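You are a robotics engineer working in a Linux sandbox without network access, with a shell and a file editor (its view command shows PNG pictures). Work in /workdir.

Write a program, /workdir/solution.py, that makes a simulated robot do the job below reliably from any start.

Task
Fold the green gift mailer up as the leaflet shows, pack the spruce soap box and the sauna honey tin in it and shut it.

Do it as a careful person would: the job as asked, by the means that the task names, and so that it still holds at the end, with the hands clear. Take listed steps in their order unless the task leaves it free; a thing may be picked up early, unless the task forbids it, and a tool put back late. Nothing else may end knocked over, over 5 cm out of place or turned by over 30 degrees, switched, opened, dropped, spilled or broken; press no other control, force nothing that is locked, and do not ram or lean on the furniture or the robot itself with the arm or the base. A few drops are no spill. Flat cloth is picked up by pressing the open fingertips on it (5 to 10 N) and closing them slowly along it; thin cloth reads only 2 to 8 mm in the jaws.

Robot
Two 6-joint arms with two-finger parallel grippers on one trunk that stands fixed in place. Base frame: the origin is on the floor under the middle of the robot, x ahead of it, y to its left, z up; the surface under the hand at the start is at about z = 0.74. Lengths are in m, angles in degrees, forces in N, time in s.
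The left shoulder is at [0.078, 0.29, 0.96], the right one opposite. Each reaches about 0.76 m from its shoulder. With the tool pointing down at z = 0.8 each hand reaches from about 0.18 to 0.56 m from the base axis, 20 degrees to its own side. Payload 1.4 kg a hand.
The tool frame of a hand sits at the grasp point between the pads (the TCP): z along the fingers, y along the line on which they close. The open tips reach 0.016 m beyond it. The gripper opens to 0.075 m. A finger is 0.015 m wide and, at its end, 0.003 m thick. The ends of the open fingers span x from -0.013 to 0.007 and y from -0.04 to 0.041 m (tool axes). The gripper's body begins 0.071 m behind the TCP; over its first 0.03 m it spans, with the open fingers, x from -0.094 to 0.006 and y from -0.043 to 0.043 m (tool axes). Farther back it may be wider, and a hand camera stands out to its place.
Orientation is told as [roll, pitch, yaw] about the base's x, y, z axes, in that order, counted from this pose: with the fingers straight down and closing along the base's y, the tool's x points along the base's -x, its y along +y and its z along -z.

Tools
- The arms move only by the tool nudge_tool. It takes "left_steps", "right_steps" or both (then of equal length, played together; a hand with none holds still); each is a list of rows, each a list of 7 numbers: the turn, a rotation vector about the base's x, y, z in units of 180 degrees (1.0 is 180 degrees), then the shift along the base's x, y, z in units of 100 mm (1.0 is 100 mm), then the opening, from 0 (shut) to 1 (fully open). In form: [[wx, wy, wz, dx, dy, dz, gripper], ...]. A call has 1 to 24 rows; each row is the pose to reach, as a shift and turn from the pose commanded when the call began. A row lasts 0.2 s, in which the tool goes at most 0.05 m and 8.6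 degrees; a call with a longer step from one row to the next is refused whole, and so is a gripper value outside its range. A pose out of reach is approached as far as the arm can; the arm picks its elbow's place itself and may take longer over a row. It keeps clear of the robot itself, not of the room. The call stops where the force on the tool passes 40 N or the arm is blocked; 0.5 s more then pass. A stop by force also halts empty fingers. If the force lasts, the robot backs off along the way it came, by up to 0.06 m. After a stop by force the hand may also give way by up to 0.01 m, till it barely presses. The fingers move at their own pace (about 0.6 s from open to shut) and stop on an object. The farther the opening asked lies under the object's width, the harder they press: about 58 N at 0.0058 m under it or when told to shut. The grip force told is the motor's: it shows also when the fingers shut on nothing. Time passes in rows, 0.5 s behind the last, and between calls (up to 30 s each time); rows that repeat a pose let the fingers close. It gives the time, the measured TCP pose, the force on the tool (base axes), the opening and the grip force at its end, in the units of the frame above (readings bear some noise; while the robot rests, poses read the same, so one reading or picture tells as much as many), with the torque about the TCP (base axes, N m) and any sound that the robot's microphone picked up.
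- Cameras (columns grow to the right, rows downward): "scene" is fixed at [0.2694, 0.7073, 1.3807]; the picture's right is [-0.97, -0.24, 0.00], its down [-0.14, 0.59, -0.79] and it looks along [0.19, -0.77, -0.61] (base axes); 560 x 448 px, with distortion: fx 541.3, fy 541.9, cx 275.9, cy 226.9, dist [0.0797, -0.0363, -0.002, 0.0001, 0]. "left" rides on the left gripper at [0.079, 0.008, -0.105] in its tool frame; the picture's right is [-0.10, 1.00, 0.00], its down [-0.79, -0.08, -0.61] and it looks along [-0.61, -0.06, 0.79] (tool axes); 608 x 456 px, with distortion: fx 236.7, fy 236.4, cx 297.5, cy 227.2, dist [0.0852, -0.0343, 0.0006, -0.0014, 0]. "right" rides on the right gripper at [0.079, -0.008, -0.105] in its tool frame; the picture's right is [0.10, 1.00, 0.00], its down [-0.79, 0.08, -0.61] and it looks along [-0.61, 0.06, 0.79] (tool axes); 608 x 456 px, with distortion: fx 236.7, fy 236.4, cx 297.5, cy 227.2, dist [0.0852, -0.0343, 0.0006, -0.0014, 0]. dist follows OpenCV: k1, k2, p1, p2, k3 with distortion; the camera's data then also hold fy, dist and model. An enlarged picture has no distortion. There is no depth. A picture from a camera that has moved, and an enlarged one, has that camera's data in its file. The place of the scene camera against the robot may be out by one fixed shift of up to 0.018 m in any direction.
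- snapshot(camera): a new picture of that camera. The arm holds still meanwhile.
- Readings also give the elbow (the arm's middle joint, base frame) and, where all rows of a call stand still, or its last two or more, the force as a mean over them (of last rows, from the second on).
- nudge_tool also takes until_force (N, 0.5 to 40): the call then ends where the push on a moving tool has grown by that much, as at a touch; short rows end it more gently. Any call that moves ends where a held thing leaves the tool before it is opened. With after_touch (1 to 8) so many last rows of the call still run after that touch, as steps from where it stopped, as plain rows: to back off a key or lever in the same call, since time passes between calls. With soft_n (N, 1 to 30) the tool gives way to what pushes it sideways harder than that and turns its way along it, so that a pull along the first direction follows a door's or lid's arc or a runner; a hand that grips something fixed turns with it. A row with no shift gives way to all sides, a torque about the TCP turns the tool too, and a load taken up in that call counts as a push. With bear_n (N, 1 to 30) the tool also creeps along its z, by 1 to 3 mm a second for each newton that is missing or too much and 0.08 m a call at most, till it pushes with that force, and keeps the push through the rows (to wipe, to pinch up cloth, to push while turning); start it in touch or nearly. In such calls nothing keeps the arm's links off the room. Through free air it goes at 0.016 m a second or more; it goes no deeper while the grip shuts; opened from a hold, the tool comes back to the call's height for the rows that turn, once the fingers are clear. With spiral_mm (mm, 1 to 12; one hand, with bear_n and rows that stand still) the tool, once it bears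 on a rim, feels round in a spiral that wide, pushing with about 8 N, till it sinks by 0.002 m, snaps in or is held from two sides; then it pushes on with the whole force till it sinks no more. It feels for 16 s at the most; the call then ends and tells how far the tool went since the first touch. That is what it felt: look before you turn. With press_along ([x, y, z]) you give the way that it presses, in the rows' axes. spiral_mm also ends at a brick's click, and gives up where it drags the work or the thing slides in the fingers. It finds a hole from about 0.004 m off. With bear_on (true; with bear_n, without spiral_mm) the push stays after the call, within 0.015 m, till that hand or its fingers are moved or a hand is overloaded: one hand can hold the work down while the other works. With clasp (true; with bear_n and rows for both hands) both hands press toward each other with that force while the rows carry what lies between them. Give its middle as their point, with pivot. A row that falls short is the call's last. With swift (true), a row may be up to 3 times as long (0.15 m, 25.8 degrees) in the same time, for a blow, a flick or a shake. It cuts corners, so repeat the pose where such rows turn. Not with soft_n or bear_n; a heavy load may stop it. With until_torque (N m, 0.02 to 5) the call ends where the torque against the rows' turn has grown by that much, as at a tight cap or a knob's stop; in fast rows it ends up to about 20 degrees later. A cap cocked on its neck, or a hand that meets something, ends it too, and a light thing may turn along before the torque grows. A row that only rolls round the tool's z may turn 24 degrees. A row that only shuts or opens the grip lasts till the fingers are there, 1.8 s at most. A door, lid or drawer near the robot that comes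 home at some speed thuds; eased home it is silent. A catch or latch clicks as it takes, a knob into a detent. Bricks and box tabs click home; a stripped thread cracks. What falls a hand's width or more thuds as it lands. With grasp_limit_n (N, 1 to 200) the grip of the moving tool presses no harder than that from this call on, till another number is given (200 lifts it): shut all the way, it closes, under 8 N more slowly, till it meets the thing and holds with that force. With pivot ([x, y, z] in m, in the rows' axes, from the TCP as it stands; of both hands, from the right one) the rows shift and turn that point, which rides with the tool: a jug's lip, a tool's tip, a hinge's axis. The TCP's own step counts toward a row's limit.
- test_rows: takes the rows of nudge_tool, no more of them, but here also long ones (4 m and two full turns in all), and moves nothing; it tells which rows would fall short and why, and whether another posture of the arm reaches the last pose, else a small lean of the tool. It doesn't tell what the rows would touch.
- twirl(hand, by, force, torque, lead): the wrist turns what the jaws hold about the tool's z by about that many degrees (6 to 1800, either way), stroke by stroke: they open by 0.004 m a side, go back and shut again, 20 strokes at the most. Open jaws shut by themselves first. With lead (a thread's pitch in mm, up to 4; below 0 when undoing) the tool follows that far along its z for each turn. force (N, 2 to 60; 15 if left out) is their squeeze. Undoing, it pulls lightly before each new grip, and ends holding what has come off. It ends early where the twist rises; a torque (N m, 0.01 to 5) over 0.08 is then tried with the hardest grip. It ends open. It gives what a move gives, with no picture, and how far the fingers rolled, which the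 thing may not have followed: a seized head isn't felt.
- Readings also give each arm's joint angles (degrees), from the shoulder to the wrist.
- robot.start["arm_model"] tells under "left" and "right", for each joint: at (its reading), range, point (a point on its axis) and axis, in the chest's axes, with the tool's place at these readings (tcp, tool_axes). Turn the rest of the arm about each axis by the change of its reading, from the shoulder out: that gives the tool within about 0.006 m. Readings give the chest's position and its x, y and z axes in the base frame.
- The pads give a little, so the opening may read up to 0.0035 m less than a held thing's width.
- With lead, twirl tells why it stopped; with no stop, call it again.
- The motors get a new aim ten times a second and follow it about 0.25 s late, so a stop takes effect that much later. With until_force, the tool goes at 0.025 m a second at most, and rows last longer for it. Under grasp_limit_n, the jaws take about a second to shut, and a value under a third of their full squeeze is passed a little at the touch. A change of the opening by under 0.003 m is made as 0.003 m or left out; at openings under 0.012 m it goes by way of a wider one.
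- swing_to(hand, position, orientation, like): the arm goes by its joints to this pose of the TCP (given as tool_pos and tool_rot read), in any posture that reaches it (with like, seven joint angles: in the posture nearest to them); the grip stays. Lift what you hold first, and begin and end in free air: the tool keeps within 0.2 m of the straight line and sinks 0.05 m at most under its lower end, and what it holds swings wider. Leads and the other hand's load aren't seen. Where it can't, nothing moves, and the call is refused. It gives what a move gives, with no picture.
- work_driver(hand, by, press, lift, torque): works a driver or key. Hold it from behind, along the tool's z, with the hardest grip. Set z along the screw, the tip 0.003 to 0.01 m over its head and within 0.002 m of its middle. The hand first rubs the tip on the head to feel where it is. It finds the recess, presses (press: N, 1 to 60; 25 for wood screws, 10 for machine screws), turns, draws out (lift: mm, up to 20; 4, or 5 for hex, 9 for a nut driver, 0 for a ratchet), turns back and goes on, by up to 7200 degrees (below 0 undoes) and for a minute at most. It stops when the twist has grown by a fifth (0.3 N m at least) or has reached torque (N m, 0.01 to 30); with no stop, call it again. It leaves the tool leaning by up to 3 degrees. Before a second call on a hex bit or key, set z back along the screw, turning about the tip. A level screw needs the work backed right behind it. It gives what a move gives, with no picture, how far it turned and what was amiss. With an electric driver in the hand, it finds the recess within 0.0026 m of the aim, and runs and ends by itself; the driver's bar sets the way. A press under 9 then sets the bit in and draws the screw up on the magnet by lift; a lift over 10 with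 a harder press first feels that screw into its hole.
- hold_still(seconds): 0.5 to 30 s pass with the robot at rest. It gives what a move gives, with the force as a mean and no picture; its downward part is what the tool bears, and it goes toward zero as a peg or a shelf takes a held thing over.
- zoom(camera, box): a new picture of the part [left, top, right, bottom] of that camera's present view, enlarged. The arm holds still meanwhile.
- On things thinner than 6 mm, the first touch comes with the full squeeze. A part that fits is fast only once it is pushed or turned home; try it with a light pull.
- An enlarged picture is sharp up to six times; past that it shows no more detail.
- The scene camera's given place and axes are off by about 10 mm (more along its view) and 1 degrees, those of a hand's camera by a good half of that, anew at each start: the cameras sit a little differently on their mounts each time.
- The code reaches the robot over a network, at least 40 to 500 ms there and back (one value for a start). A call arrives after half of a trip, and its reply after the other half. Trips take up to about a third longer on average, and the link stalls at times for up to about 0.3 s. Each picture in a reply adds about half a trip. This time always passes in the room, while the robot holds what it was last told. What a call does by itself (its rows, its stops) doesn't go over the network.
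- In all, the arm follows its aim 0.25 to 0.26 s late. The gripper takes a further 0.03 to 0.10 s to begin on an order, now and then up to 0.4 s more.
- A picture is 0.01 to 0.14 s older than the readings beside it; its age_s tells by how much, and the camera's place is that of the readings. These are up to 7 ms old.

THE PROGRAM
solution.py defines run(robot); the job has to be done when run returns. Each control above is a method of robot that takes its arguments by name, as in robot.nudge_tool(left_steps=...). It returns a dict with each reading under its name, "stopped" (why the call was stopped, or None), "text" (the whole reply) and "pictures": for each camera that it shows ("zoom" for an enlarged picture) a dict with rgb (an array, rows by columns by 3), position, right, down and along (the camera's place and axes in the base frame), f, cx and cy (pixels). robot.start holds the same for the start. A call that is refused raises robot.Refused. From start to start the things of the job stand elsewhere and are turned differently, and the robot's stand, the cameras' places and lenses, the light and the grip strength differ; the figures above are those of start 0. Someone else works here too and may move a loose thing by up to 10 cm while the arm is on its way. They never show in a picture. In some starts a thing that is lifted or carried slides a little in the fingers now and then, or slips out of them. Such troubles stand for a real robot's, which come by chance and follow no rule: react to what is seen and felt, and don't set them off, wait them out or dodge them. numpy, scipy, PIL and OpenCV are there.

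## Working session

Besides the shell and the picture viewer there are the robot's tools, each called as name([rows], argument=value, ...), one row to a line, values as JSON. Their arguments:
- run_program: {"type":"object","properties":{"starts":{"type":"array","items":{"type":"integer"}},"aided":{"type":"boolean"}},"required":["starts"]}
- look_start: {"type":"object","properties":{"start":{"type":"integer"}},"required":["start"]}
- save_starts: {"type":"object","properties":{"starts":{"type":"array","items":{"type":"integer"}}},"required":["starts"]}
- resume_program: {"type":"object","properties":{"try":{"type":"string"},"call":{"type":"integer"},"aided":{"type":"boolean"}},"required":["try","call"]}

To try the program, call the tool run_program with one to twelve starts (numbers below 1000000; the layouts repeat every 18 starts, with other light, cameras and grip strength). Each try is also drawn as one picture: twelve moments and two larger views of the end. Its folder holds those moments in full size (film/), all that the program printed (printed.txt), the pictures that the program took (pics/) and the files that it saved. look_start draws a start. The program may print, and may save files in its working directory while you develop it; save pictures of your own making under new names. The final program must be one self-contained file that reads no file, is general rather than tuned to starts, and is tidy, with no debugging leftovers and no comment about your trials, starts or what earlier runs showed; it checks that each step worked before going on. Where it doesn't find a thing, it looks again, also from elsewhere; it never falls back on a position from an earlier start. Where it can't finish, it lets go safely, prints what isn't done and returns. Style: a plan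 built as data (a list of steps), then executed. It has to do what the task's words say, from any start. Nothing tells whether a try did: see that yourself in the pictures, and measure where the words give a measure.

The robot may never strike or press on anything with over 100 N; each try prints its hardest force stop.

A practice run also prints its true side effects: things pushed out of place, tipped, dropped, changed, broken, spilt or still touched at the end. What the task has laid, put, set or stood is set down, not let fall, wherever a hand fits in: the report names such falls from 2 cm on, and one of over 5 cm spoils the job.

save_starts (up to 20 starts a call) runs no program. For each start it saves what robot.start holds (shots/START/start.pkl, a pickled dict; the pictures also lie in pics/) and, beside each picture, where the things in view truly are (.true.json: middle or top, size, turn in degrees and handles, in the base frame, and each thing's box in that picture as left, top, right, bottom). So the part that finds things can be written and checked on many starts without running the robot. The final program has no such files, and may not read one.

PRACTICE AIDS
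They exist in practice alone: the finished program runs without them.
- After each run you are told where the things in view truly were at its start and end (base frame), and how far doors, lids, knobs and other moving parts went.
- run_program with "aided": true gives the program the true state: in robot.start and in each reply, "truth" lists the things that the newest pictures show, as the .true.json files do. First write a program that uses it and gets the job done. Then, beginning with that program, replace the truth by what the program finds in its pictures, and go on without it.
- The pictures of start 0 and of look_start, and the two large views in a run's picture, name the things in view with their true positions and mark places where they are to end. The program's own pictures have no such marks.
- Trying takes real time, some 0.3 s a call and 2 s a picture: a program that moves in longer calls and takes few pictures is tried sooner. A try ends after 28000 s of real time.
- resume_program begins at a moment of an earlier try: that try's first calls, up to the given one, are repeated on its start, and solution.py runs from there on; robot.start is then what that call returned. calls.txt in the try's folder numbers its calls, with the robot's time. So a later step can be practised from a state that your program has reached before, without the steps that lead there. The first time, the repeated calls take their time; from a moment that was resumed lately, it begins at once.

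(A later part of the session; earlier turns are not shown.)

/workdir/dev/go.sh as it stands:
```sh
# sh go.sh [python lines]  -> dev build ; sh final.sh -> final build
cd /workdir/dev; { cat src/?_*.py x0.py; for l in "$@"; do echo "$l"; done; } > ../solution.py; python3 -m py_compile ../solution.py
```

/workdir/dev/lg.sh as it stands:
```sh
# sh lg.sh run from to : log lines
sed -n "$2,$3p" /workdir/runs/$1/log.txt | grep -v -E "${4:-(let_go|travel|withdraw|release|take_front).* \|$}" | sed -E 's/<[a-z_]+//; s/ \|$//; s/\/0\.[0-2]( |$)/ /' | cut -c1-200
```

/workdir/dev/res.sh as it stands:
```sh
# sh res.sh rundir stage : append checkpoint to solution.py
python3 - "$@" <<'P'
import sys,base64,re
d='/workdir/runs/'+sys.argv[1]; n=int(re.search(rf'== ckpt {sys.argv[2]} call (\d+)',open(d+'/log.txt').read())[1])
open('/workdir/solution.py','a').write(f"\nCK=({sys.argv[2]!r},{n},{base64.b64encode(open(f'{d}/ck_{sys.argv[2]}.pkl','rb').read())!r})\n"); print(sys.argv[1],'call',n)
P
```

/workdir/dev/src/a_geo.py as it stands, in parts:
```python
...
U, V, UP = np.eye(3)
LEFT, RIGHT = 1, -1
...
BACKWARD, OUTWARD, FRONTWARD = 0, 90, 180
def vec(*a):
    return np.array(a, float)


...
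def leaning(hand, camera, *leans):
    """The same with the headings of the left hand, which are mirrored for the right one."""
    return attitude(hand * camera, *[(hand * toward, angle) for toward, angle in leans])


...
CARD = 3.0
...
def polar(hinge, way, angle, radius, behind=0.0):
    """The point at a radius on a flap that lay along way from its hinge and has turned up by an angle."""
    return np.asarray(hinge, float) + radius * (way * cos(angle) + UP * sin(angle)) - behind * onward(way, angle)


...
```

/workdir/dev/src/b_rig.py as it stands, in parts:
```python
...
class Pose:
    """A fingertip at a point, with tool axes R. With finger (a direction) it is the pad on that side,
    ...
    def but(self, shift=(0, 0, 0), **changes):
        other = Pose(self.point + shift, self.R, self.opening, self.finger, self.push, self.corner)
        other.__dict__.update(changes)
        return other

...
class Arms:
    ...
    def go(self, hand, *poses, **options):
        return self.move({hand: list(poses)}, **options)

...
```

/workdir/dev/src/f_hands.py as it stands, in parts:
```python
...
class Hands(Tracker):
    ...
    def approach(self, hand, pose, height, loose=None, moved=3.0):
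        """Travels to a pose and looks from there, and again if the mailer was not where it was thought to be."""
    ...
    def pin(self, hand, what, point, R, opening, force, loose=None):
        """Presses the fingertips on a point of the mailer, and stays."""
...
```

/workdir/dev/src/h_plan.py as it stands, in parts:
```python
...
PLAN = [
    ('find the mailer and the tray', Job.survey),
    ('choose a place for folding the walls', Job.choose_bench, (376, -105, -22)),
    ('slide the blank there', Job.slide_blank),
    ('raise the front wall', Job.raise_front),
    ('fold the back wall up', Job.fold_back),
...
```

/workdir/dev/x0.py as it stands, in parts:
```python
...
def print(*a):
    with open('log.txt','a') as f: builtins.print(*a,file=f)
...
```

```bash
cd /workdir/dev; cat x0.py; cat dry.py; ls /workdir/runs | tail -12
```

```text
import builtins,pickle,sys
from PIL import Image
np.set_printoptions(precision=1,suppress=True,linewidth=200)
def print(*a):
    with open('log.txt','a') as f: builtins.print(*a,file=f)
TN={'front wall':'front','back wall':'back','lid':'lid','tuck flap':'tuck'}
for _s in ('left','right'):
    for _a,_b in (('front ear','front ear'),('back ear','back ear'),('outer wall','outer'),('wall top','top'),('inner wall','inner'),('lid wing','wing')): TN[f'{_s} {_a}']=f'{_s} {_b}'
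def ab(k): return 'S' if k=='base' else k[0].upper() if ' ' not in k else ''.join(w[0] for w in k.split())
def thing(r,n): return next((t for t in r.get('truth',[]) if t['name']==n),None)
def ff(a): return ','.join(f'{round(x):d}' for x in a)
class X(Job):
    def truth(s): return getattr(s,'tr',s.reading)
    def true_angles(s): return {TN[t['name'][18:]]:t['now'] for t in s.truth().get('truth',[]) if 'now' in t and t['name'][18:] in TN}
    def st(s):
        old=s.__dict__.setdefault('old',{}); o=''
        for k,v in sorted(s.true_angles().items()):
            if abs(v-old.get(k,0))>1.9: old[k]=v; o+=f' {ab(k)}={v:.0f}'
        for n,k in (('green gift mailer','M'),('spruce soap box','SOAP'),('sauna honey tin','TIN'),('small order tray','TRAY')):
            m=thing(s.truth(),n)
            if m:
                v=np.r_[np.array(m['centre'])*1000-(0,0,741),(m['yaw']+90*(k=='M')+180)%360-180,m['tilt']]
                if np.abs(v-old.get(k,0)).max()>(2.5 if k=='M' else 6): old[k]=v; o+=f' {k}({ff(v)})'
        return o
    def who(s):
        f=sys._getframe(2); n=[]
        while f and f.f_code.co_name not in('attempt','run'):
            if f.f_code.co_name not in('move','go','must','carry','look'): n.append(f.f_code.co_name)
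            f=f.f_back
        return '<'.join(n[:2])
    def play(s,rows,options):
        ok=super().play(rows,options); s.tr=s.reading
        with open('plays.pkl','ab') as f: pickle.dump((s.robot.n,dict(s.aim),{k:v for k,v in s.reading.items() if k not in('pictures','text')},options,set(s.adrift),list(rows[0][0])),f)
        if s.reading.get('heard'): print('   SOUND',s.reading['heard'])
        if not ok: print('   !',str(s.reading['stopped'])[:130],[str(v)[:130] for k,v in s.reading.items() if 'reach' in k])
        return ok
    def move(s,paths,**k):
        ok=super().move(paths,**k)
        print(s.robot.n,s.who(),*[f"{NAME[h][0]} {ff(s.tip(h))} e{ff(s.tip(h)-s.pose[h].point)} F{ff(s.force(h))} g{s.width(h):.0f}/{s.grip(h):.1f}" for h in paths],'|'+s.st())
        return ok
    def picture(s,hand):
        r=s.robot; s.tr=r.snapshot(camera=NAME[hand]); p=s.tr['pictures'][NAME[hand]]
        pickle.dump((hand,p,s.reading,s.tr.get('truth'),{k:getattr(s,k) for k in('state','doubt','rest','mount','mount_errors','angles')}),open(f'look{r.n:03d}.pkl','wb')); s.nl=r.n
        class R: snapshot=staticmethod(lambda camera:s.tr)
        s.robot=R
        try: return super().picture(hand)
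        finally: s.robot=r
    def look(s,hand,loose=None,*a,**k):
        t=s.tool(hand)(TIP); ok=super().look(hand,loose,*a,**k); o=s.st()
        if s.truth().get('truth') and s.who()[:6] not in('survey','pack'): s.scene()
        T=s.true_angles(); print(f'{s.nl}  look {NAME[hand][0]} {s.share:.2f} d{ff(s.tool(hand)(TIP)-t)} W{ff(s.state[22:])}',*[f"{ab(n)}={s.angles[n]:.0f}/{T.get(n,np.nan):.0f}" for n in loose or {}],'|'+o+s.st())
        return ok
    def look_for(s,th,*a,**k):
        p=super().look_for(th,*a,**k); t=thing(s.truth(),th.name)
        print(f'{s.nl}  find',th.name[:6],p and ff([*p.t[:2],p.yaw]),t and ff([*np.array(t['centre'][:2])*1000,t['yaw']]),'|'+s.st()); return p
    def scene(s):
        s.tr=s.robot.snapshot(camera='scene'); s.sc=s.tr['pictures']['scene']; Image.fromarray(s.sc['rgb']).save(f's{s.robot.n:03d}.jpg'); return s.sc
    def shot(s,name,at=(0,0,30),size=450):
        c=s.sc if hasattr(s,'sc') else s.scene(); d=s.work(at)/1000-c['position']; z=d@c['along']; u=c['cx']+c['f']*(d@c['right'])/z; v=c['cy']+c['f']*(d@c['down'])/z
        w=min(280,c['f']*size/2000/z); h=w*0.8; u=np.clip(u,w,560-w); v=np.clip(v,h,448-h)
        s.tr=s.robot.zoom(camera='scene',box=[int(u-w),int(v-h),int(u+w),int(v+h)]); Image.fromarray(s.tr['pictures']['zoom']['rgb']).save(name+'.png')
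    def let_go(s):
        s.shot(f't{s.robot.n:03d}'); super().let_go(); s.shot(f't{s.robot.n:03d}')
    def ckpt(s,k):
        d={k:v for k,v in s.__dict__.items() if k not in('robot','tr','sc','view')}|{'reading':{k:v for k,v in s.reading.items() if k!='pictures'},'seen_at':{t.name:p for t,p in s.seen_at.items()}}
        pickle.dump(d,open(f'ck_{k}.pkl','wb'))
        print(f'== ckpt {k} call {s.robot.n} t={s.reading["clock"]} {PLAN[k][0]} |',*[f'{ab(k)}={v:.0f}' for k,v in sorted(s.old.items()) if k in PANELS],ff(s.old.get('M',())))
class Count:
    def __init__(s,r,n=0): s.r=r; s.n=n; s.start=r.start; s.Refused=r.Refused
    def __getattr__(s,k):
        def f(**a): s.n+=1; return getattr(s.r,k)(**a)
        return f
class _P(pickle.Pickler):
    def reducer_override(s,o):
        if type(o).__name__ in('Frame','Pose','View'): return dict,([('__c',type(o).__name__),*o.__dict__.items()],)
        return NotImplemented
pickle.dump=lambda o,f:_P(f).dump(o)
def revive(o):
    if isinstance(o,dict):
        d={k:revive(v) for k,v in o.items() if k!='__c'}
        if '__c' not in o: return d
        x=object.__new__(globals()[o['__c']]); x.__dict__=d; return x
    return type(o)(map(revive,o)) if isinstance(o,(list,tuple)) else o
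LAST=99; CK=None
def run(robot):
    if CK:
        import base64; b=object.__new__(X); b.__dict__=revive(pickle.loads(base64.b64decode(CK[2]))); b.robot=Count(robot,CK[1]); b.seen_at={t:b.seen_at.get(t.name) for t in(SOAP,TIN)}
    else: b=X(Count(robot))
    for k in range(int(CK[0])+1 if CK else 0,min(len(PLAN),LAST+1)):
        if not attempt(b,*PLAN[k]): print('FAILED',k,PLAN[k][0]); return
        if PLAN[k][1] is Job.choose_bench: print('bench',ff([*b.bench.t[:2],b.bench.yaw]),'tray',b.tray and ff([*b.tray.t[:2],b.tray.yaw]))
        else: b.ckpt(k)
    b.shot('end'); print('DONE')
"""dry run: python3 dry.py x y yaw [extra] -> joint/platform/guard clearances per step; import for region scans"""
import sys,glob,os
os.chdir('/workdir/dev'); exec(open('chk.py').read()); S={}; exec(''.join(open(f).read() for f in sorted(glob.glob('src/?_*.py'))),S)
_ld=S['loaded']; S['loaded']=lambda h,t,at,F:(FJ.append(joint_room(h,_ld(h,t,at,F))),t)[1]; FJ=[]
class D(S['Job']):
    def __init__(s,robot):
        S['Arms'].__init__(s,robot); s.state=np.zeros(25); s.doubt=np.eye(25); s.state[22:]=robot.m; s.bench=s.work=S['on_table'](*robot.m); s.angles=dict.fromkeys(PANELS,0.); s.holding=dict.fromkeys(NAME); s.tray=None; s.seen_at={}
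    as_true=as_read=lambda s,h,t:t
    def check(s,*a): pass
    def look(s,hand,loose=None,moved=3,guesses=()):
        if guesses and s.stage==3: s.angles['back']=86
        if guesses and s.stage==4: s.angles['front']=84
        return True
    def look_for(s,*a,**k): return None
    def edge_angle(s,*a,**k): return 85
    def locate(s,th): return S['on_table'](400,200,0,762)
    def packed(s,th,hands=(1,)): super().packed(th,(1,)); return True
class Fake:
    Refused=KeyError
    def __init__(s,x,y,yaw,card=False):
        s.T={1:Frame(attitude(110,(110,8)),(340,60,916)),-1:Frame(attitude(-125,(-125,8)),(370,-330,916))}; s.g={1:75,-1:75}; s.t=0; s.m=(x,y,yaw); s.start=s.rd(); s.seen={}; s.card=card
    def rd(s):
        r={'text':'','stopped':None,'clock':s.t}
        for h,n in NAME.items():
            r[n+'_tool_pos']=s.T[h].t/1000; r[n+'_tool_rot']=Rotation.from_matrix(s.T[h].R@np.diag([-1.,1,-1])).as_euler('xyz',degrees=True)
            r[n+'_grip_width']=s.g[h]/1000; r[n+'_grip_force']=99
            f=sys._getframe()
            while f and f.f_code.co_name!='pin': f=f.f_back
            r[n+'_ft_force']=np.array([0,0,f.f_locals['force'] if f else 9.])
        return r
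    def nudge_tool(s,**kw):
        T0=dict(s.T); os=[]; f=sys._getframe(); fr=[]
        while f:
            if f.f_code.co_filename=='<string>' and f.f_code.co_name not in('play','move','go','must','travel','carry'): fr.append(f'{f.f_code.co_name}:{f.f_lineno}')
            f=f.f_back
        A=s.job; M=Frame(A.work.R,A.work.t)
        for i in range(len(kw.get('left_steps') or kw.get('right_steps'))):
            for h,n in NAME.items():
                if n+'_steps' in kw: r=np.array(kw[n+'_steps'][i]); s.T[h]=Frame(turn(r[:3],180)@T0[h].R,T0[h].t+100*r[3:6]); s.g[h]=75*r[6]
            o=check(M,(M.inv@s.T[1],s.g[1]),(M.inv@s.T[-1],s.g[-1]),A.angles if s.card else None,tuple(PANELS)); s.t+=.2
            if FJ: o['jload']=min(FJ); FJ.clear()
            os.append(o)
        s.t+=.7; key=(A.stage,'<'.join(fr[:3])); s.seen[key]=worst(os+[s.seen.get(key,{})])
        return s.rd()
def dry(m,card=False,steps=range(2,18)):
    R=Fake(*m,card); R.job=b=D(R)
    for k,(w,f,*a) in enumerate(p for p in S['PLAN'] if p[1] is not S['Job'].choose_bench):
        if k in steps: b.stage=k; f(b,*a)
    return R
if __name__=='__main__':
    R=dry(list(map(float,sys.argv[1:4])),len(sys.argv)>5); lim=float(sys.argv[4]) if len(sys.argv)>4 else 0
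    for k,o in R.seen.items():
        b=' '.join(f'{n}={v:.0f}' for n,v in o.items() if v<NEED[n[0]]+lim)
        if b: print(*k,b)
    print('time',round(R.t))
068_start17
068_start3
068_start8
069_start0
069_start3
070_start0
070_start1
070_start3
070_start8
071_start0
071_start1
071_start8
```

```bash
cd /workdir/dev; for s in 0 1 8; do echo "## $s"; grep -n "== ckpt" ../runs/071_start$s/log.txt | cut -c1-60; done; a=$(grep -n "== ckpt 2" ../runs/071_start1/log.txt | cut -d: -f1); sh lg.sh 071_start1 1 $((a+45))
```

```text
## 0
9:== ckpt 0 call 8 t=6.5 find the mailer and the tray | 276,
45:== ckpt 2 call 48 t=62.1 slide the blank there | 375,-101
75:== ckpt 3 call 84 t=117.5 raise the front wall | B=28 F=4
92:== ckpt 4 call 104 t=148.7 fold the back wall up | B=90 F
109:== ckpt 5 call 123 t=174.3 fold the front wall up | B=90
127:== ckpt 7 call 142 t=201.4 turn the right back ear in | 
135:== ckpt 8 call 151 t=214.5 turn the right front ear in |
152:== ckpt 9 call 170 t=240.9 turn the left back ear in | B
160:== ckpt 10 call 179 t=253.8 turn the left front ear in |
169:== ckpt 11 call 189 t=268.4 set the back wall square | B
211:== ckpt 13 call 230 t=322.1 roll the left side over its 
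## 1
9:== ckpt 0 call 8 t=6.9 find the mailer and the tray | 377,
45:== ckpt 2 call 48 t=64.3 slide the blank there | 381,-172
67:== ckpt 3 call 74 t=102.9 raise the front wall | B=29 F=4
## 8
9:== ckpt 0 call 8 t=5.8 find the mailer and the tray | 216,
50:== ckpt 2 call 51 t=59.1 slide the blank there | 383,-98,
1  look r 0.99 d-18,71,5 W370,-191,20 | M(377,-184,0,23,0) SOAP(517,135,12,101,0) TIN(425,123,12,91,0)
2  look l 0.99 d20,-1,-3 W371,-193,21
3 survey l 149,395,160 e-1,-1,0 F-2,1,-1 g72 r -33,5,160 e-1,1,0 F2,1,1 g72/0.1 | TRAY(473,129,4,97,0)
4  look r 0.86 d0,-5,0 W371,-191,21
5  look l 0.99 d-9,-1,1 W373,-190,20
6 survey l 55,247,162 e0,1,2 F-2,2,-1 g72 r -51,-130,160 e0,0,0 F-3,1,0 g72/0.0
7  look r 0.96 d-4,1,0 W376,-191,21
8  look l 0.98 d-1,2,2 W376,-192,21
== ckpt 0 call 8 t=6.9 find the mailer and the tray | 377,-184,0,23,0
bench 376,-180,-22 tray 474,119,6
11  look l 0.86 d3,1,2 W375,-192,21
13 pin l -28,116,7 e0,-2,1 F0,0,2 g24 
14 pin l -28,117,4 e0,-1,-2 F0,6,12 g24 
16  look r 0.82 d2,-1,3 W373,-193,21
18 pin r 28,-117,6 e0,1,0 F0,-1,2 g24 
19 pin r 27,-117,4 e-1,1,-1 F1,-1,12 g24 
20 drag l -27,119,3 e1,1,-3 F-5,-2,7 g24 r 44,-114,6 e16,4,1 F5,-2,12 g23/0.1 | M(383,-173,0,-6,0)
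21 drag l -27,121,2 e3,5,-3 F1,-2,8 g24 r 27,-115,7 e21,10,2 F6,1,8 g23/0.0 | M(378,-170,0,-9,0)
22 drag l -28,122,7 e0,1,-1 F3,-1,-1 g24 r 29,-114,11 e2,0,-1 F-2,-1,1 g24/0.1
27  look r 0.96 d-32,7,-3 W374,-180,-11
31  look l 0.84 d3,0,1 W372,-179,-11
33 pin l -28,117,7 e0,-1,1 F0,1,1 g24 
34 pin l -28,118,4 e0,0,-2 F2,-1,11 g24 
36  look r 0.82 d-1,0,1 W373,-179,-11
38 pin r 27,-119,6 e-1,-1,0 F0,0,2 g24 
39 pin r 27,-119,4 e-1,-1,-1 F-1,0,10 g23 
40 drag l -30,119,3 e-2,1,-2 F2,-5,9 g24 r 31,-117,5 e3,1,0 F5,-4,9 g23/0.2 | M(381,-172,1,-17,0)
41 drag l -29,120,3 e-4,3,-2 F-5,-1,9 g24 r 29,-117,5 e5,3,0 F4,-4,8 g23/0.1
42 drag l -31,118,7 e-2,-2,-1 F5,-2,-1 g24 r 33,-116,11 e4,1,1 F0,-1,-1 g24/0.1
47  look r 0.93 d-10,2,-2 W377,-181,-19
== ckpt 2 call 48 t=64.3 slide the blank there | 381,-172,1,-17,0
50  look r 0.92 d1,1,4 W375,-182,-19
52 pin r 99,-10,9 e-1,0,1 F0,0,2 g64 
53 pin r 96,-14,3 e-4,-4,-4 F-2,-1,26 g64 
55  look l 0.94 d1,0,0 W375,-181,-19 S=-0/nan
57 tip_up l -119,63,1 e1,1,1 F2,-2,10 g40 
58 tip_up l -109,66,2 e5,4,2 F-9,1,1 g41/3.6
59 tip_up l -125,61,25 e1,-1,0 F-1,1,1 g66 | B=10 lo=2 ro=2 M(385,-170,10,-18,10)
60  look l 0.84 d-4,-5,0 W377,-180,-20 S=12/nan F=-0/1
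62 raise_front l -119,64,18 e-4,6,-2 F2,-2,-2 g66 
63 raise_front l 18,56,144 e9,-1,4 F-7,3,-1 g40 | B=74 F=5 lbe=-2 M(422,-182,53,-18,74)
64 raise_front l 6,56,136 e-3,0,-3 F5,-1,1 g3/55.8 | B=68 M(417,-180,51,-18,68)
65 withdraw r 108,-60,80 e4,1,0 F0,0,-2 g64 | B=64 M(425,-186,56,-14,66)
66 travel r -21,-181,136 e-1,-1,1 F2,0,0 g69 | B=60 F=8 lbe=1 rfe=-13 M(424,-191,58,-15,65)
67 raise_front l -47,61,39 e7,-1,3 F0,0,3 g3/55.7 | B=29 F=86 M(395,-167,2,-18,2)
68  look r 0.76 d-11,-7,-3 W390,-178,-21 F=84/86 B=25/29 L=4/nan
70 raise_front l -52,61,37 e2,-1,1 F-5,3,-1 g25/0.3 | F=45 M(422,-174,7,-21,7)
71 raise_front l -74,60,96 e0,-2,0 F0,0,-2 g50 | M(421,-174,3,-21,2)
73  look r 0.87 d-19,-6,0 W417,-183,-23 F=46/43 B=24/28
== ckpt 3 call 74 t=102.9 raise the front wall | B=29 F=45 lbe=1 lo=2 rfe=-13 ro=2 421,-174,3,-21,2
76  look l 0.77 d4,7,-3 W413,-186,-23 F=44/nan B=23/nan
78 pin l -9,178,8 e1,-1,0 F-3,0,1 g61 
79 pin l -10,181,-2 e0,2,-9 F-3,1,17 g61 | rfe=-9
80 pin l -12,181,-3 e-2,2,-10 F0,1,22 g61 
   ! None ["row 10 (row 10: the arm can't take that pose from this posture; short by 0.019 m and 1.0 degrees)"]
81 fold_back r 257,-84,95 e-23,-44,24 F-3,-1,1 g0/43.3
Trouble in the step "fold the back wall up": the right arm did not get through its move.
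85 withdraw l -8,201,37 e1,0,-2 F0,0,-1 g61 | lo=-0
88  look l 0.73 d1,-1,1 W411,-185,-23 F=43/43 B=23/nan
90 pin l -10,178,9 e0,-1,1 F0,0,1 g61 
91 pin l -13,182,-1 e-3,3,-8 F-1,1,19 g61 | M(419,-171,2,-21,1)
92 pin l -13,182,-2 e-3,3,-9 F-3,1,22 g61 
   ! None ["row 3 (row 3: the arm can't take that pose from this posture; short by 0.018 m and 1.0 degrees)"]
93 fold_back r 258,-83,95 e-21,-43,22 F-2,0,1 g0/43.8
Trouble in the step "fold the back wall up": the right arm did not get through its move.
```

View /workdir/start0/pics/000_scene.png

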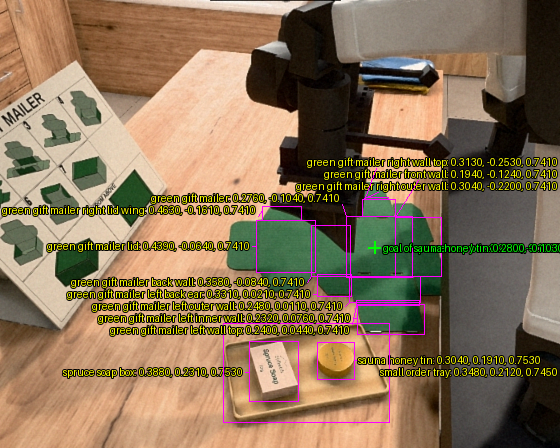

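```bash
cd /workdir/dev; sh lg.sh 071_start8 10 105 "xxxx"
```

```text
bench 376,-105,-22 tray 318,176,48
9 travel r -22,-178,136 e-2,2,1 F0,1,0 g72 
10 travel l 25,130,33 e-3,3,1 F-1,0,2 g24 
11  look l 0.97 d1,3,5 W209,-224,-12
13 pin l 28,118,6 e0,0,0 F-2,1,1 g24 
14 pin l 27,118,4 e-1,0,-1 F2,0,13 g24 
15 travel r 81,-123,31 e-4,4,0 F0,0,1 g24 
16  look r 0.93 d1,-1,-3 W209,-221,-13
18 pin r 85,-117,6 e0,1,0 F0,-1,2 g24 
19 pin r 83,-118,4 e-2,0,-1 F-1,1,6 g24 
20 pin r 83,-119,4 e-2,-1,-1 F-1,-1,9 g24 
21 drag l 24,120,1 e-4,2,-4 F-6,-2,8 g25/0.7 r 86,-111,4 e1,7,-1 F-2,-1,1 g24 | M(326,-104,1,-30,0)
22 drag l 25,120,0 e-9,4,-5 F-6,-1,8 g25/0.7 r 85,-117,4 e1,10,-2 F3,3,-1 g24 
23 drag l 22,119,4 e-2,-1,-2 F5,-1,-2 g24/0.3 r 85,-116,9 e0,1,0 F1,0,-2 g24 
24 withdraw l 25,131,42 e1,-1,-1 F0,0,-1 g24 
25 travel l -20,180,134 e0,0,-1 F5,0,0 g70 
26 withdraw r 87,-130,47 e2,0,1 F0,0,-1 g24 
27 travel r -23,-180,135 e-3,0,0 F3,2,0 g69 
28  look r 0.98 d75,29,-1 W319,-107,-31
   ! None ["row 3 (row 3: the arm would meet the robot's body; short by 0.007 m and 1.0 degrees)"]
30 travel r -14,-178,136 e6,2,1 F1,-1,0 g69 
31 travel l -32,127,31 e-4,0,-1 F0,0,2 g24 
32  look l 0.84 d6,2,1 W315,-106,-30
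34 pin l -28,119,6 e0,1,0 F0,1,2 g24 
35 pin l -29,119,4 e-1,1,-1 F1,1,13 g24 
   ! None ["row 1 (row 1: the arm would meet the robot's body; short by 0.003 m and 1.0 degrees)"]
36 travel r -14,-177,135 e-99,-50,57 F2,-1,0 g69 
37 travel r 79,-133,29 e-6,-7,-3 F0,-1,2 g24 
38  look r 0.94 d-1,-1,0 W316,-106,-30
40 pin r 81,-123,4 e-4,-5,-2 F-2,-3,6 g24 
41 pin r 80,-124,3 e-5,-6,-2 F0,-1,18 g24/0.6
42 drag l -39,118,4 e-11,0,-1 F1,-5,10 g24 r 57,-132,4 e-28,-14,-1 F-5,-5,13 g23/0.1 | M(363,-101,1,-26,0)
43 drag l -29,127,3 e-17,9,-2 F-6,-2,14 g24 r 88,-113,4 e-37,-14,-2 F-9,-6,17 g23/0.1 | M(383,-98,1,-22,0)
44 drag l -31,127,8 e-2,0,-1 F5,-2,-2 g24 r 82,-117,5 e-5,-4,-4 F1,1,0 g24/0.0
45 withdraw l -30,139,47 e-1,-1,1 F1,0,-2 g24 
46 travel l -21,180,135 e-1,0,0 F-6,1,-2 g70 
47 withdraw r 87,-127,44 e-2,-2,-3 F0,0,-2 g24 
48 travel r -24,-184,132 e-4,-4,-3 F2,1,1 g70 
49 travel r -21,-180,135 e-1,0,0 F-2,-1,0 g70 
50  look r 0.94 d7,-3,-1 W373,-101,-23
== ckpt 2 call 51 t=59.1 slide the blank there | 383,-98,1,-22,0
52 travel r 97,-27,31 e-4,-1,1 F0,0,1 g63 
53  look r 0.95 d0,-3,2 W373,-101,-22
55 pin r 101,-8,9 e1,2,1 F1,0,1 g63 
56 pin r 98,-12,2 e-2,-2,-5 F-1,-3,27 g63 
57 travel l -132,64,26 e-6,2,1 F0,0,1 g67 
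58  look l 1.00 d0,-2,0 W374,-100,-22 S=-0/nan
60 tip_up l -122,63,1 e-2,1,1 F0,0,13 g40 
61 tip_up l -112,66,3 e2,4,3 F-12,2,4 g41/3.6
62 tip_up l -127,62,25 e-1,0,0 F-2,3,1 g66 | B=7 M(386,-96,7,-23,7)
63  look l 1.08 d-2,-5,0 W375,-98,-23 S=9/nan F=0/0
65 raise_front l -121,63,11 e-4,6,-1 F3,-2,-2 g66 
66 raise_front l 13,57,142 e4,1,2 F-7,1,0 g40/0.6 | B=71 F=6 lbe=-2 lo=3 ro=2 M(420,-111,53,-23,71)
67 raise_front l 7,56,136 e-2,0,-3 F5,-1,0 g3/50.5 | B=68 M(417,-110,51,-23,68)
68 withdraw r 106,-59,81 e2,2,0 F0,0,-2 g63 | B=65 L=2 M(421,-113,55,-20,67)
69 travel r -22,-180,137 e-2,0,2 F3,1,0 g69 | B=61 F=8 lbe=-0 lo=1 rfe=-12 M(420,-119,57,-20,66)
70 raise_front l -50,60,37 e4,-2,1 F-1,-1,3 g2/49.5 | B=21 F=88 M(388,-96,1,-24,1)
71  look r 0.79 d4,-1,-2 W379,-100,-26 F=90/88 B=21/21 L=-1/nan
73 raise_front l -53,60,38 e1,-2,2 F-5,1,0 g26 | F=44 M(414,-106,8,-25,8)
74 raise_front l -71,61,96 e3,-1,0 F0,0,-1 g50 
75 travel r -20,-179,138 e0,1,3 F3,1,0 g69 | M(415,-106,11,-25,12)
76  look r 0.80 d-31,-6,2 W410,-108,-26 F=53/43 B=11/23
Trouble in the step "raise the front wall": the walls have not come up.
79 let_go l -108,54,98 e0,0,0 F2,1,-2 g58 
80 withdraw l -106,65,136 e2,-1,0 F1,-1,-2 g58 
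81 let_go r -48,-185,139 e0,1,2 F3,0,2 g75 
82 withdraw r -46,-197,176 e4,2,1 F0,0,-2 g75 
84 travel r -19,-176,136 e1,4,1 F-2,-1,-1 g70 
85 travel l -30,126,33 e-2,-1,1 F-1,-1,1 g24 
86  look l 0.63 d5,1,0 W408,-107,-25
88 pin l -29,116,7 e-1,-2,0 F0,1,2 g24/0.4 | M(413,-106,2,-25,1)
89 pin l -30,116,4 e-2,-2,-1 F-2,1,8 g24 | rfe=-10
90 travel r 27,-129,34 e-1,-2,2 F0,0,2 g24 
91  look r 0.27 d0,0,0 W408,-107,-25
93 travel r -22,-179,136 e-2,1,1 F2,1,0 g70 
94  look r 0.33 d0,0,0 W408,-107,-25
96 withdraw l -29,130,42 e-1,-1,-1 F3,-1,-2 g24 
97 travel l -62,179,135 e-2,-1,0 F6,0,0 g70 
98  look l 0.54 d6,2,-2 W400,-106,-26
100 travel r 27,-127,33 e-1,-1,1 F0,-1,1 g24 
101  look r 0.29 d0,0,0 W400,-106,-26 | L=-1
103 travel r -21,-179,137 e-1,1,2 F3,1,1 g70 
104  look r 0.46 d0,0,0 W400,-106,-26
106 travel l -60,179,135 e0,-1,0 F6,1,0 g70 
107  look l 0.55 d-1,1,0 W399,-108,-26
109 travel r 26,-130,33 e-2,-3,1 F0,0,1 g24 
110  look r 0.32 d0,0,0 W399,-108,-26
112 travel r -22,-178,138 e-2,2,3 F2,1,-1 g70 
113  look r 0.47 d0,0,0 W399,-108,-26
115 travel l -60,179,134 e0,-1,-1 F5,-1,0 g70 
116  look l 0.53 d-1,0,0 W400,-108,-26
Trouble in the step "raise the front wall": the mailer does not keep its place.
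119 let_go l -59,179,135 e1,-1,0 F-3,0,-1 g75 
120 withdraw l -58,192,171 e2,-1,-2 F-2,0,-1 g75 
121 let_go r -27,-178,138 e-1,2,3 F-1,0,0 g75 
122 withdraw r -22,-190,173 e3,3,0 F0,1,-1 g75 
```

```bash
cd /workdir/dev; sh lg.sh 071_start0 45 126 "xxxx"
```

```text
== ckpt 2 call 48 t=62.1 slide the blank there | 375,-101,0,-18,0
49 travel r 97,-28,30 e-4,-2,0 F0,-1,0 g64 
50  look r 0.92 d-1,2,1 W371,-102,-18
52 pin r 99,-10,9 e-1,0,1 F-3,-2,2 g64 
53 pin r 96,-14,2 e-4,-4,-5 F-1,-3,26 g64 
54 travel l -130,64,26 e-4,2,1 F0,0,1 g67 
55  look l 1.02 d2,-2,1 W369,-100,-18 S=-0/nan
57 tip_up l -121,64,1 e-1,2,1 F0,-1,13 g40 
58 tip_up l -109,69,3 e5,7,3 F-10,3,4 g41/3.5
59 tip_up l -126,61,24 e0,-1,-1 F0,0,2 g66 | M(379,-99,1,-20,0)
60  look l 0.99 d-4,-5,-1 W372,-99,-20 S=0/nan F=-0/-0
62 tip_up l -122,62,1 e-2,0,1 F-1,-3,13 g40 
63 tip_up l -109,66,3 e5,4,3 F-11,3,3 g40/3.6
64 tip_up l -125,62,23 e1,0,-2 F0,1,2 g66 | M(383,-97,1,-22,0)
65  look l 0.96 d-6,-7,0 W376,-97,-22 S=0/nan F=-0/-0
67 tip_up l -121,63,1 e-1,1,1 F-1,-2,14 g40 
68 tip_up l -106,70,4 e8,8,4 F-9,3,1 g41/3.2 | M(387,-96,1,-24,1)
69 tip_up l -127,62,23 e-1,0,-2 F-3,1,1 g66 | B=12 lo=2 ro=2 M(389,-96,11,-25,12)
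70  look l 1.11 d-7,-9,-1 W381,-95,-25 S=13/nan F=-1/1
72 raise_front l -116,59,22 e-2,2,-2 F2,0,0 g66 
73 raise_front l 7,61,140 e-2,5,0 F-8,2,0 g40/1.9 | B=68 F=9 lbe=-2 rbe=-3 ro=4 M(420,-109,53,-25,68)
74 raise_front l 3,58,134 e-6,2,-5 F4,1,0 g3/58.0 | B=65 M(418,-108,51,-25,65)
75 withdraw r 108,-60,79 e4,2,-2 F-1,0,-2 g64 | B=59 L=4 ro=0 M(429,-118,59,-20,64)
76 travel r -22,-181,133 e-2,-1,-2 F3,1,0 g70 | lbe=1 rfe=-14 M(426,-122,60,-21,64)
77 raise_front l -47,62,38 e7,0,2 F0,0,2 g2/57.6 | B=28 F=85 M(396,-96,4,-25,2)
78  look r 0.59 d-8,-7,-2 W393,-94,-26 F=87/86 B=23/28 L=5/nan
80 raise_front l -54,62,36 e0,0,0 F-5,1,2 g25/1.0 | F=45 M(422,-101,9,-26,8)
81 raise_front l -73,62,94 e1,0,-2 F0,0,-2 g50 | M(421,-101,3,-26,2)
82 travel r -21,-181,134 e-1,-1,-1 F-2,0,0 g70 
83  look r 0.78 d-20,-6,1 W416,-99,-27 F=47/43 B=22/27
== ckpt 3 call 84 t=117.5 raise the front wall | B=28 F=45 lbe=1 lo=2 L=4 rbe=-3 rfe=-14 ro=0 421,-101,3,-26,2
85 travel l -9,196,31 e0,1,1 F0,-1,1 g58 
86  look l 0.74 d4,4,-1 W412,-99,-27 F=46/nan B=20/nan
88 pin l -10,178,7 e0,-1,-1 F-6,0,0 g58 
89 pin l -13,182,-1 e-3,3,-8 F-4,-1,14 g58 | rfe=-10
90 pin l -14,183,-3 e-4,4,-10 F0,1,22 g58 
91 fold_back r 285,-38,63 e1,2,1 F-5,-2,1 g0/40.7 | L=0
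92  look r 0.79 d-9,-2,-1 W418,-100,-26 B=21/26 L=6/0
94 fold_back r 240,-43,100 e-2,-1,-2 F6,2,0 g0/40.2 | B=32
95 fold_back r 8,-28,42 e-9,2,7 F-4,0,10 g0/40.9 | B=137 lbe=-1 lo=-0
96 crease r 1,-28,33 e-9,2,4 F8,-1,21 g0/40.4 | B=146 lbe=-16 rbe=-16 M(421,-100,0,-27,0)
97 crease r -3,-30,25 e-10,0,0 F9,-2,28 g0/40.2 | B=150 lbe=-29 rbe=-29
98 crease r -5,-30,20 e-10,0,0 F9,-1,30 g0/39.6 | B=154 lbe=-42 rbe=-42
99 crease r -7,-31,15 e-11,-1,-1 F8,-1,28 g0/40.1 | B=160 lbe=-62 rbe=-62
101 fold_back r 39,-221,170 e-1,-1,0 F3,0,0 g0/40.6 | B=90 lbe=-35 rbe=-35
102 travel r -21,-180,135 e-1,0,0 F2,0,0 g70 
103  look r 0.82 d7,-2,0 W417,-97,-27 B=89/nan L=3/nan F=44/nan | rfe=-6
== ckpt 4 call 104 t=148.7 fold the back wall up | B=90 F=45 lbe=-35 lo=-0 L=0 rbe=-35 rfe=-6 ro=0 421,-100,0,-27,0
105 travel r -6,-204,30 e-6,-2,0 F0,0,2 g70 
106  look r 0.86 d-1,0,-1 W416,-97,-27 B=88/nan
108 pin r -3,-186,8 e-3,0,0 F0,-1,0 g70 
109 pin r -3,-190,4 e-3,-4,-3 F-2,-3,24 g70 
110 withdraw l -8,202,38 e1,0,-1 F0,1,-1 g61 
111 travel l -118,-26,51 e-3,2,-2 F-1,0,1 g0/44.7
112  look l 1.00 d2,-5,-1 W416,-93,-27 F=48/43
114 fold_front l -118,-24,27 e-2,4,-1 F0,1,1 g0/44.3
115 fold_front l -17,-22,35 e-3,6,-3 F-8,2,3 g0/44.5 | F=131 rfe=-11 M(426,-101,1,-28,0)
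116 crease l -12,-21,27 e-2,7,-2 F-8,1,13 g0/44.7 | F=141 lfe=-6
117 crease l -10,-21,19 e-3,7,-5 F-11,0,28 g0/44.3 | F=148 lfe=-23 rfe=-25
118 crease l -10,-21,14 e-5,7,-7 F-14,1,29 g0/44.5 | F=152 lfe=-33 rfe=-34
119 fold_front l -69,-28,48 e1,0,-1 F0,1,-2 g0/44.5 | F=84 lfe=-16 rfe=-16
120 withdraw l -86,-18,104 e2,-1,-1 F4,-2,0 g0/44.7
121 travel l -60,180,134 e0,0,-1 F1,1,1 g70 
122  look l 0.94 d-14,1,2 W421,-97,-28 F=97/84 B=88/nan
== ckpt 5 call 123 t=174.3 fold the front wall up | B=90 F=84 lbe=-35 lfe=-16 lo=-0 L=0 rbe=-35 rfe=-16 ro=0 426,-101,1,-28,0
bench 405,-105,-13 tray 342,209,24
124 withdraw r 5,-208,40 e5,1,0 F-1,0,-2 g70 
125 travel r -21,-181,135 e-1,-1,0 F-2,-2,-1 g70 
126 travel l -56,79,74 e-1,1,-1 F-2,0,1 g42 
127  look l 0.59 d0,-2,0 W423,-97,-28 B=89/89
129 take_front l -58,37,30 e-3,-1,0 F0,2,2 g42 
130 take_front l -54,35,30 e1,-3,0 F-5,0,0 g2/58.0 | B=87 F=90
131 hold_front l -59,38,30 e-4,0,0 F3,-1,0 g2/57.7 | B=84 M(402,-106,1,-15,0)
132 hold_front l -58,39,26 e-3,1,-4 F-1,2,23 g2/58.0 | M(406,-106,1,-13,0)
133 travel r 115,-164,64 e-3,0,-1 F-1,-1,1 g0/40.2
134 travel r 116,-103,54 e-2,1,-1 F0,-1,2 g0/39.3
135  look r 0.90 d4,-1,0 W401,-103,-13 B=83/83 rbe=-31/-35
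137 fold_ear r 114,-104,19 e-4,0,-1 F0,0,1 g0/40.4
138 fold_ear r 43,-50,21 e2,0,1 F-1,1,-1 g0/40.0 | B=79 rbe=169
139 fold_ear r 33,-108,21 e4,-2,1 F-1,1,-3 g0/40.7 | rbe=86
140 withdraw r 0,-151,64 e5,-1,1 F1,0,-2 g0/39.9
141  look r 0.78 d1,0,-1 W401,-103,-13 B=79/79
```

```bash
cd /workdir/dev; cat > x1.py <<'E'
def exp(s):
    hinge=vec(54,62,0)
    s.pin(RIGHT, 'back wall', (100, -10, CARD), leaning(RIGHT, 85, (85, 35)), 62, 28)
    for push,down,dz,lean in [(6,3,0,12),(6,6,0,12),(6,6,3,12),(4,4,0,12),(6,6,0,20),(6,3,3,12),(6,8,3,12),(9,3,0,12),(9,7,0,12),(9,7,3,12),(6,6,0,6),(6,6,0,12),(4,5,2,12)]:
        R = leaning(LEFT, OUTWARD, (FRONTWARD, lean))
        def at(angle, radius=168, push=None): return Pose(polar(hinge, -U, angle, radius)+dz*UP, R, 40, -U, push)
        print('##',push,down,dz,lean)
        s.approach(LEFT, at(0, 180).but(25 * UP, opening=66), 20)
        s.go(LEFT, at(0, 174), at(0, 174, -2 * UP), step=8)
        s.go(LEFT, at(0, push=push * U - down * UP), step=8)
        s.go(LEFT, at(0,push=push*U-down/2*UP),at(0,push=push*U),*[at(a, push=polar((0, 0, 0), -U, a, - push, -1)) for a in (0.5, 2, 4, 7)])
        s.go(LEFT, at(2,168,push*U/2), at(1,174))
PLAN[3]=('exp',exp)
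E
sh go.sh "$(cat x1.py)" LAST=3; sh res.sh 071_start0 2
```

```text
071_start0 call 48
```

resume_program(try="071_start0", call=48, aided=true)

```text
start 0: the program ran to its end; ended at 187 s after 97 calls; force stops 0; side effects: gift box back is still touched; gift box lid is still touched; picture: runs/072_start0/film.png
truly, at the start (base frame, m): green gift mailer middle [0.276, -0.104, 0.741], turned -76.0 degrees; spruce soap box middle [0.388, 0.231, 0.753], turned 119.0 degrees; green gift mailer inside top [0.28, -0.103, 0.743], turned -76.0 degrees; sauna honey tin middle [0.304, 0.191, 0.753], turned 109.0 degrees; green gift mailer back wall middle [0.358, -0.084, 0.741], turned to -0.0 degrees (shut 90.0, open 0.0); green gift mailer right back ear middle [0.383, -0.19, 0.741], turned to 0.0 degrees (shut 90.0, open 0.0); green gift mailer left back ear middle [0.331, 0.021, 0.741], turned to 0.0 degrees (shut 90.0, open 0.0); small order tray middle [0.348, 0.212, 0.745], turned 115.0 degrees; green gift mailer lid middle [0.439, -0.064, 0.741], turned to -0.0 degrees (shut 90.0, open 0.0); green gift mailer right outer wall middle [0.304, -0.22, 0.741], turned to -0.0 degrees (shut 90.0, open 0.0); green gift mailer front wall middle [0.194, -0.124, 0.741], turned to 0.0 degrees (shut 90.0, open 0.0); green gift mailer left outer wall middle [0.248, 0.011, 0.741], turned to -0.0 degrees (shut 90.0, open 0.0); green gift mailer left inner wall middle [0.232, 0.076, 0.741], turned to 0.0 degrees (shut 90.0, open 0.0); green gift mailer left wall top middle [0.24, 0.044, 0.741], turned to 0.0 degrees (shut 90.0, open 0.0); green gift mailer right lid wing middle [0.463, -0.161, 0.741], turned to 0.0 degrees (shut 90.0, open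 0.0); green gift mailer right wall top middle [0.313, -0.253, 0.741], turned to 0.0 degrees (shut 90.0, open 0.0)
truly, at the end (base frame, m): green gift mailer middle [0.388, -0.095, 0.742], turned -113.0 degrees; spruce soap box middle [0.392, 0.233, 0.753], turned 121.0 degrees; green gift mailer inside top [0.391, -0.097, 0.743], turned -113.0 degrees; sauna honey tin middle [0.308, 0.191, 0.753], turned 111.0 degrees; green gift mailer back wall middle [0.465, -0.129, 0.741], turned to -0.0 degrees (shut 90.0, open 0.0); green gift mailer left front ear middle [0.355, 0.038, 0.742], turned to 0.0 degrees (shut 90.0, open 0.0); green gift mailer front wall middle [0.311, -0.061, 0.742], turned to 1.0 degrees (shut 90.0, open 0.0); green gift mailer lid middle [0.541, -0.162, 0.741], turned to 0.0 degrees (shut 90.0, open 0.0); green gift mailer right back ear middle [0.421, -0.228, 0.742], turned to 0.1 degrees (shut 90.0, open 0.0); green gift mailer right lid wing middle [0.502, -0.253, 0.742], turned to 0.1 degrees (shut 90.0, open 0.0); green gift mailer left outer wall middle [0.435, 0.014, 0.742], turned to 0.6 degrees (shut 90.0, open 0.0); green gift mailer left back ear middle [0.507, -0.028, 0.742], turned to 0.0 degrees (shut 90.0, open 0.0); green gift mailer left lid wing middle [0.581, -0.071, 0.742], turned to 0.1 degrees (shut 90.0, open 0.0); green gift mailer left wall top middle [0.449, 0.045, 0.742], turned to 0.2 degrees (shut 90.0, open 0.0); green gift mailer right outer wall middle [0.34, -0.204, 0.742], turned to 0.6 degrees (shut 90.0, open 0.0); green gift mailer tuck flap middle [0.614, -0.193, 0.742], turned to 0.0 degrees (shut 90.0, open 0.0)
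truly, parts that move: green gift mailer back wall turns from 90 (shut) to 0 (open) degrees: -0 at the start, -0 to 7.8 on the way, -0 at the end; green gift mailer right back ear turns from 90 (shut) to 0 (open) degrees: 0 at the start, 0 to 0.1 on the way, 0.1 at the end; green gift mailer left back ear turns from 90 (shut) to 0 (open) degrees: 0 at the start, 0 to 0 on the way, 0 at the end; green gift mailer lid turns from 90 (shut) to 0 (open) degrees: -0 at the start, -0 to 0.1 on the way, 0 at the end; green gift mailer right outer wall turns from 90 (shut) to 0 (open) degrees: -0 at the start, -0 to 1.5 on the way, 0.6 at the end; green gift mailer front wall turns from 90 (shut) to 0 (open) degrees: 0 at the start, 0 to 3.1 on the way, 1 at the end; green gift mailer left outer wall turns from 90 (shut) to 0 (open) degrees: -0 at the start, -0 to 1.4 on the way, 0.6 at the end; green gift mailer left inner wall turns from 90 (shut) to 0 (open) degrees: 0 at the start, 0 to 0 on the way, 0 at the end
```

```bash
cd /workdir/dev; d=$(ls ../runs | tail -1); echo $d; sh lg.sh $d 1 100
```

```text
072_start0
50  look r 0.93 d-1,1,1 W371,-102,-18
52 pin r 100,-9,9 e0,1,1 F0,-1,2 g64 
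53 pin r 97,-14,2 e-3,-4,-5 F-1,-2,25 g64 
## 6 3 0 12
55  look l 1.00 d2,-1,1 W369,-100,-18
57 exp l -121,64,1 e-1,2,1 F-1,1,12 g40 
58 exp l -111,66,3 e3,4,3 F-10,1,9 g40/3.2
59 exp l -109,67,23 e4,5,2 F-6,-1,-3 g40/2.4 | B=6 F=2 M(376,-100,6,-19,6)
60 exp l -120,63,3 e0,1,0 F0,0,3 g40 | B=-0 M(376,-100,1,-19,0)
## 6 6 0 12
62  look l 1.08 d-2,-1,-2 W370,-100,-19
64 exp l -122,62,0 e-2,0,0 F0,0,10 g40 
65 exp l -113,66,1 e1,4,1 F-8,1,7 g40/1.6
66 exp l -109,67,23 e4,5,2 F-4,-1,-2 g40/1.7 | B=6 M(377,-100,7,-19,7)
67 exp l -120,62,4 e0,0,1 F1,0,1 g40 | B=-0 M(377,-100,1,-19,0)
## 6 6 3 12
69  look l 1.00 d-1,-1,0 W371,-100,-19
71 exp l -122,63,1 e-2,1,-2 F0,0,6 g39 
72 exp l -113,64,1 e1,2,-2 F-8,1,4 g40/2.6
73 exp l -109,65,25 e3,3,2 F-5,-2,-3 g40/2.0 | B=7 M(378,-99,7,-19,7)
74 exp l -120,62,7 e0,0,1 F1,0,0 g39 | B=-0 M(377,-99,1,-19,0)
## 4 4 0 12
76  look l 0.98 d-1,-1,-1 W372,-99,-20
78 exp l -122,63,0 e-2,1,0 F-3,2,9 g39 
79 exp l -115,66,0 e-1,4,0 F-6,2,4 g40/1.1
80 exp l -111,65,22 e1,3,1 F-3,0,-3 g40/1.6 | B=6 M(378,-99,6,-19,6)
81 exp l -121,61,3 e-1,-1,0 F0,0,1 g39 | B=-0 M(377,-99,1,-19,0)
## 6 6 0 20
83  look l 0.92 d1,2,0 W371,-100,-20
85 exp l -120,64,1 e0,2,1 F-3,2,11 g39 
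86 exp l -117,67,1 e-3,5,1 F-11,0,13 g40/1.8
87 exp l -110,66,23 e3,4,2 F-5,-1,-2 g40/2.4 | B=6 M(378,-99,6,-19,6)
88 exp l -121,63,3 e-1,1,-1 F1,0,0 g39 | B=-0 M(378,-99,1,-19,0)
## 6 3 3 12
90  look l 0.97 d-1,-2,1 W372,-99,-20
92 exp l -123,63,1 e-3,1,-2 F0,0,7 g40 
93 exp l -111,64,3 e3,2,0 F-7,0,1 g40/2.6
94 exp l -109,64,26 e4,2,2 F-5,-1,-3 g40/2.3 | B=7 M(379,-99,7,-20,7)
95 exp l -121,63,6 e-1,1,0 F1,0,1 g40 | B=-0 M(378,-99,1,-20,0)
## 6 8 3 12
97  look l 1.01 d-1,-1,-1 W373,-99,-20
99 exp l -122,61,1 e-2,-1,-2 F0,0,4 g40 
100 exp l -113,64,1 e1,2,-2 F-7,2,4 g40/2.0
101 exp l -110,65,26 e3,3,2 F-5,-2,-2 g41/2.8 | B=7 M(379,-99,7,-20,7)
102 exp l -120,61,7 e0,-1,1 F0,0,2 g40 | B=-0 M(378,-99,1,-20,0)
## 9 3 0 12
104  look l 0.99 d0,-1,0 W374,-99,-20
106 exp l -122,63,0 e-2,1,0 F-2,2,10 g40 
107 exp l -111,66,2 e3,4,2 F-10,3,1 g41/3.8
108 exp l -106,69,24 e6,7,4 F-7,0,-3 g41/2.9 | B=7 M(381,-98,7,-21,7)
109 exp l -123,66,3 e-3,4,0 F0,0,1 g40 | B=-0 M(381,-97,1,-21,0)
## 9 7 0 12
111  look l 0.98 d-3,-3,0 W375,-98,-21
113 exp l -123,63,0 e-3,1,0 F-3,1,11 g40 
114 exp l -112,65,1 e2,3,1 F-10,0,8 g40/2.6
115 exp l -106,69,24 e6,7,3 F-6,0,-2 g40/3.8 | B=7 M(384,-97,7,-22,7)
116 exp l -123,65,3 e-3,3,0 F0,1,1 g40 | B=-0 M(384,-96,1,-22,0)
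## 9 7 3 12
118  look l 1.01 d-3,-3,0 W378,-97,-22
120 exp l -123,62,0 e-3,0,-3 F-3,1,4 g40 
121 exp l -111,62,1 e3,0,-2 F-11,2,2 g40/3.3
122 exp l -105,67,28 e8,5,5 F-8,-1,-2 g40/3.4 | B=8 M(388,-96,8,-23,8)
123 exp l -124,66,5 e-4,4,-1 F0,-1,0 g40 | B=0 M(388,-95,1,-23,0)
## 6 6 0 6
125  look l 0.99 d-4,-5,1 W381,-96,-24
127 exp l -121,61,0 e-1,-1,0 F1,-2,11 g40 
128 exp l -114,63,0 e0,1,0 F-7,2,6 g40/1.8
129 exp l -110,64,23 e3,2,3 F-5,-2,-2 g40/2.1 | B=7 M(388,-95,7,-23,7)
130 exp l -121,62,4 e-1,0,1 F0,1,1 g40 | B=0 M(388,-95,1,-23,0)
## 6 6 0 12
132  look l 1.00 d0,1,-1 W381,-96,-24
134 exp l -121,63,0 e-1,1,0 F0,0,10 g39 
135 exp l -118,66,1 e-4,4,1 F-10,0,10 g40/2.4
136 exp l -110,66,23 e3,4,3 F-6,1,-2 g40/2.3 | B=7 M(388,-95,7,-23,7)
137 exp l -122,63,3 e-2,1,0 F1,-1,1 g40 | B=-0 M(388,-95,1,-23,0)
## 4 5 2 12
139  look l 0.97 d-1,-2,-1 W382,-95,-24
141 exp l -123,62,0 e-3,0,-2 F-2,2,5 g40 
142 exp l -113,63,1 e1,1,-1 F-6,1,3 g41/1.4
143 exp l -111,64,25 e2,2,3 F-5,-3,-2 g41/1.7 | B=7 M(388,-95,7,-23,7)
144 exp l -120,62,6 e0,0,1 F1,0,1 g40 | B=-0 M(388,-95,1,-23,0)
== ckpt 3 call 144 t=186.4 exp | B=-0 F=2 388,-95,1,-23,0
DONE
```

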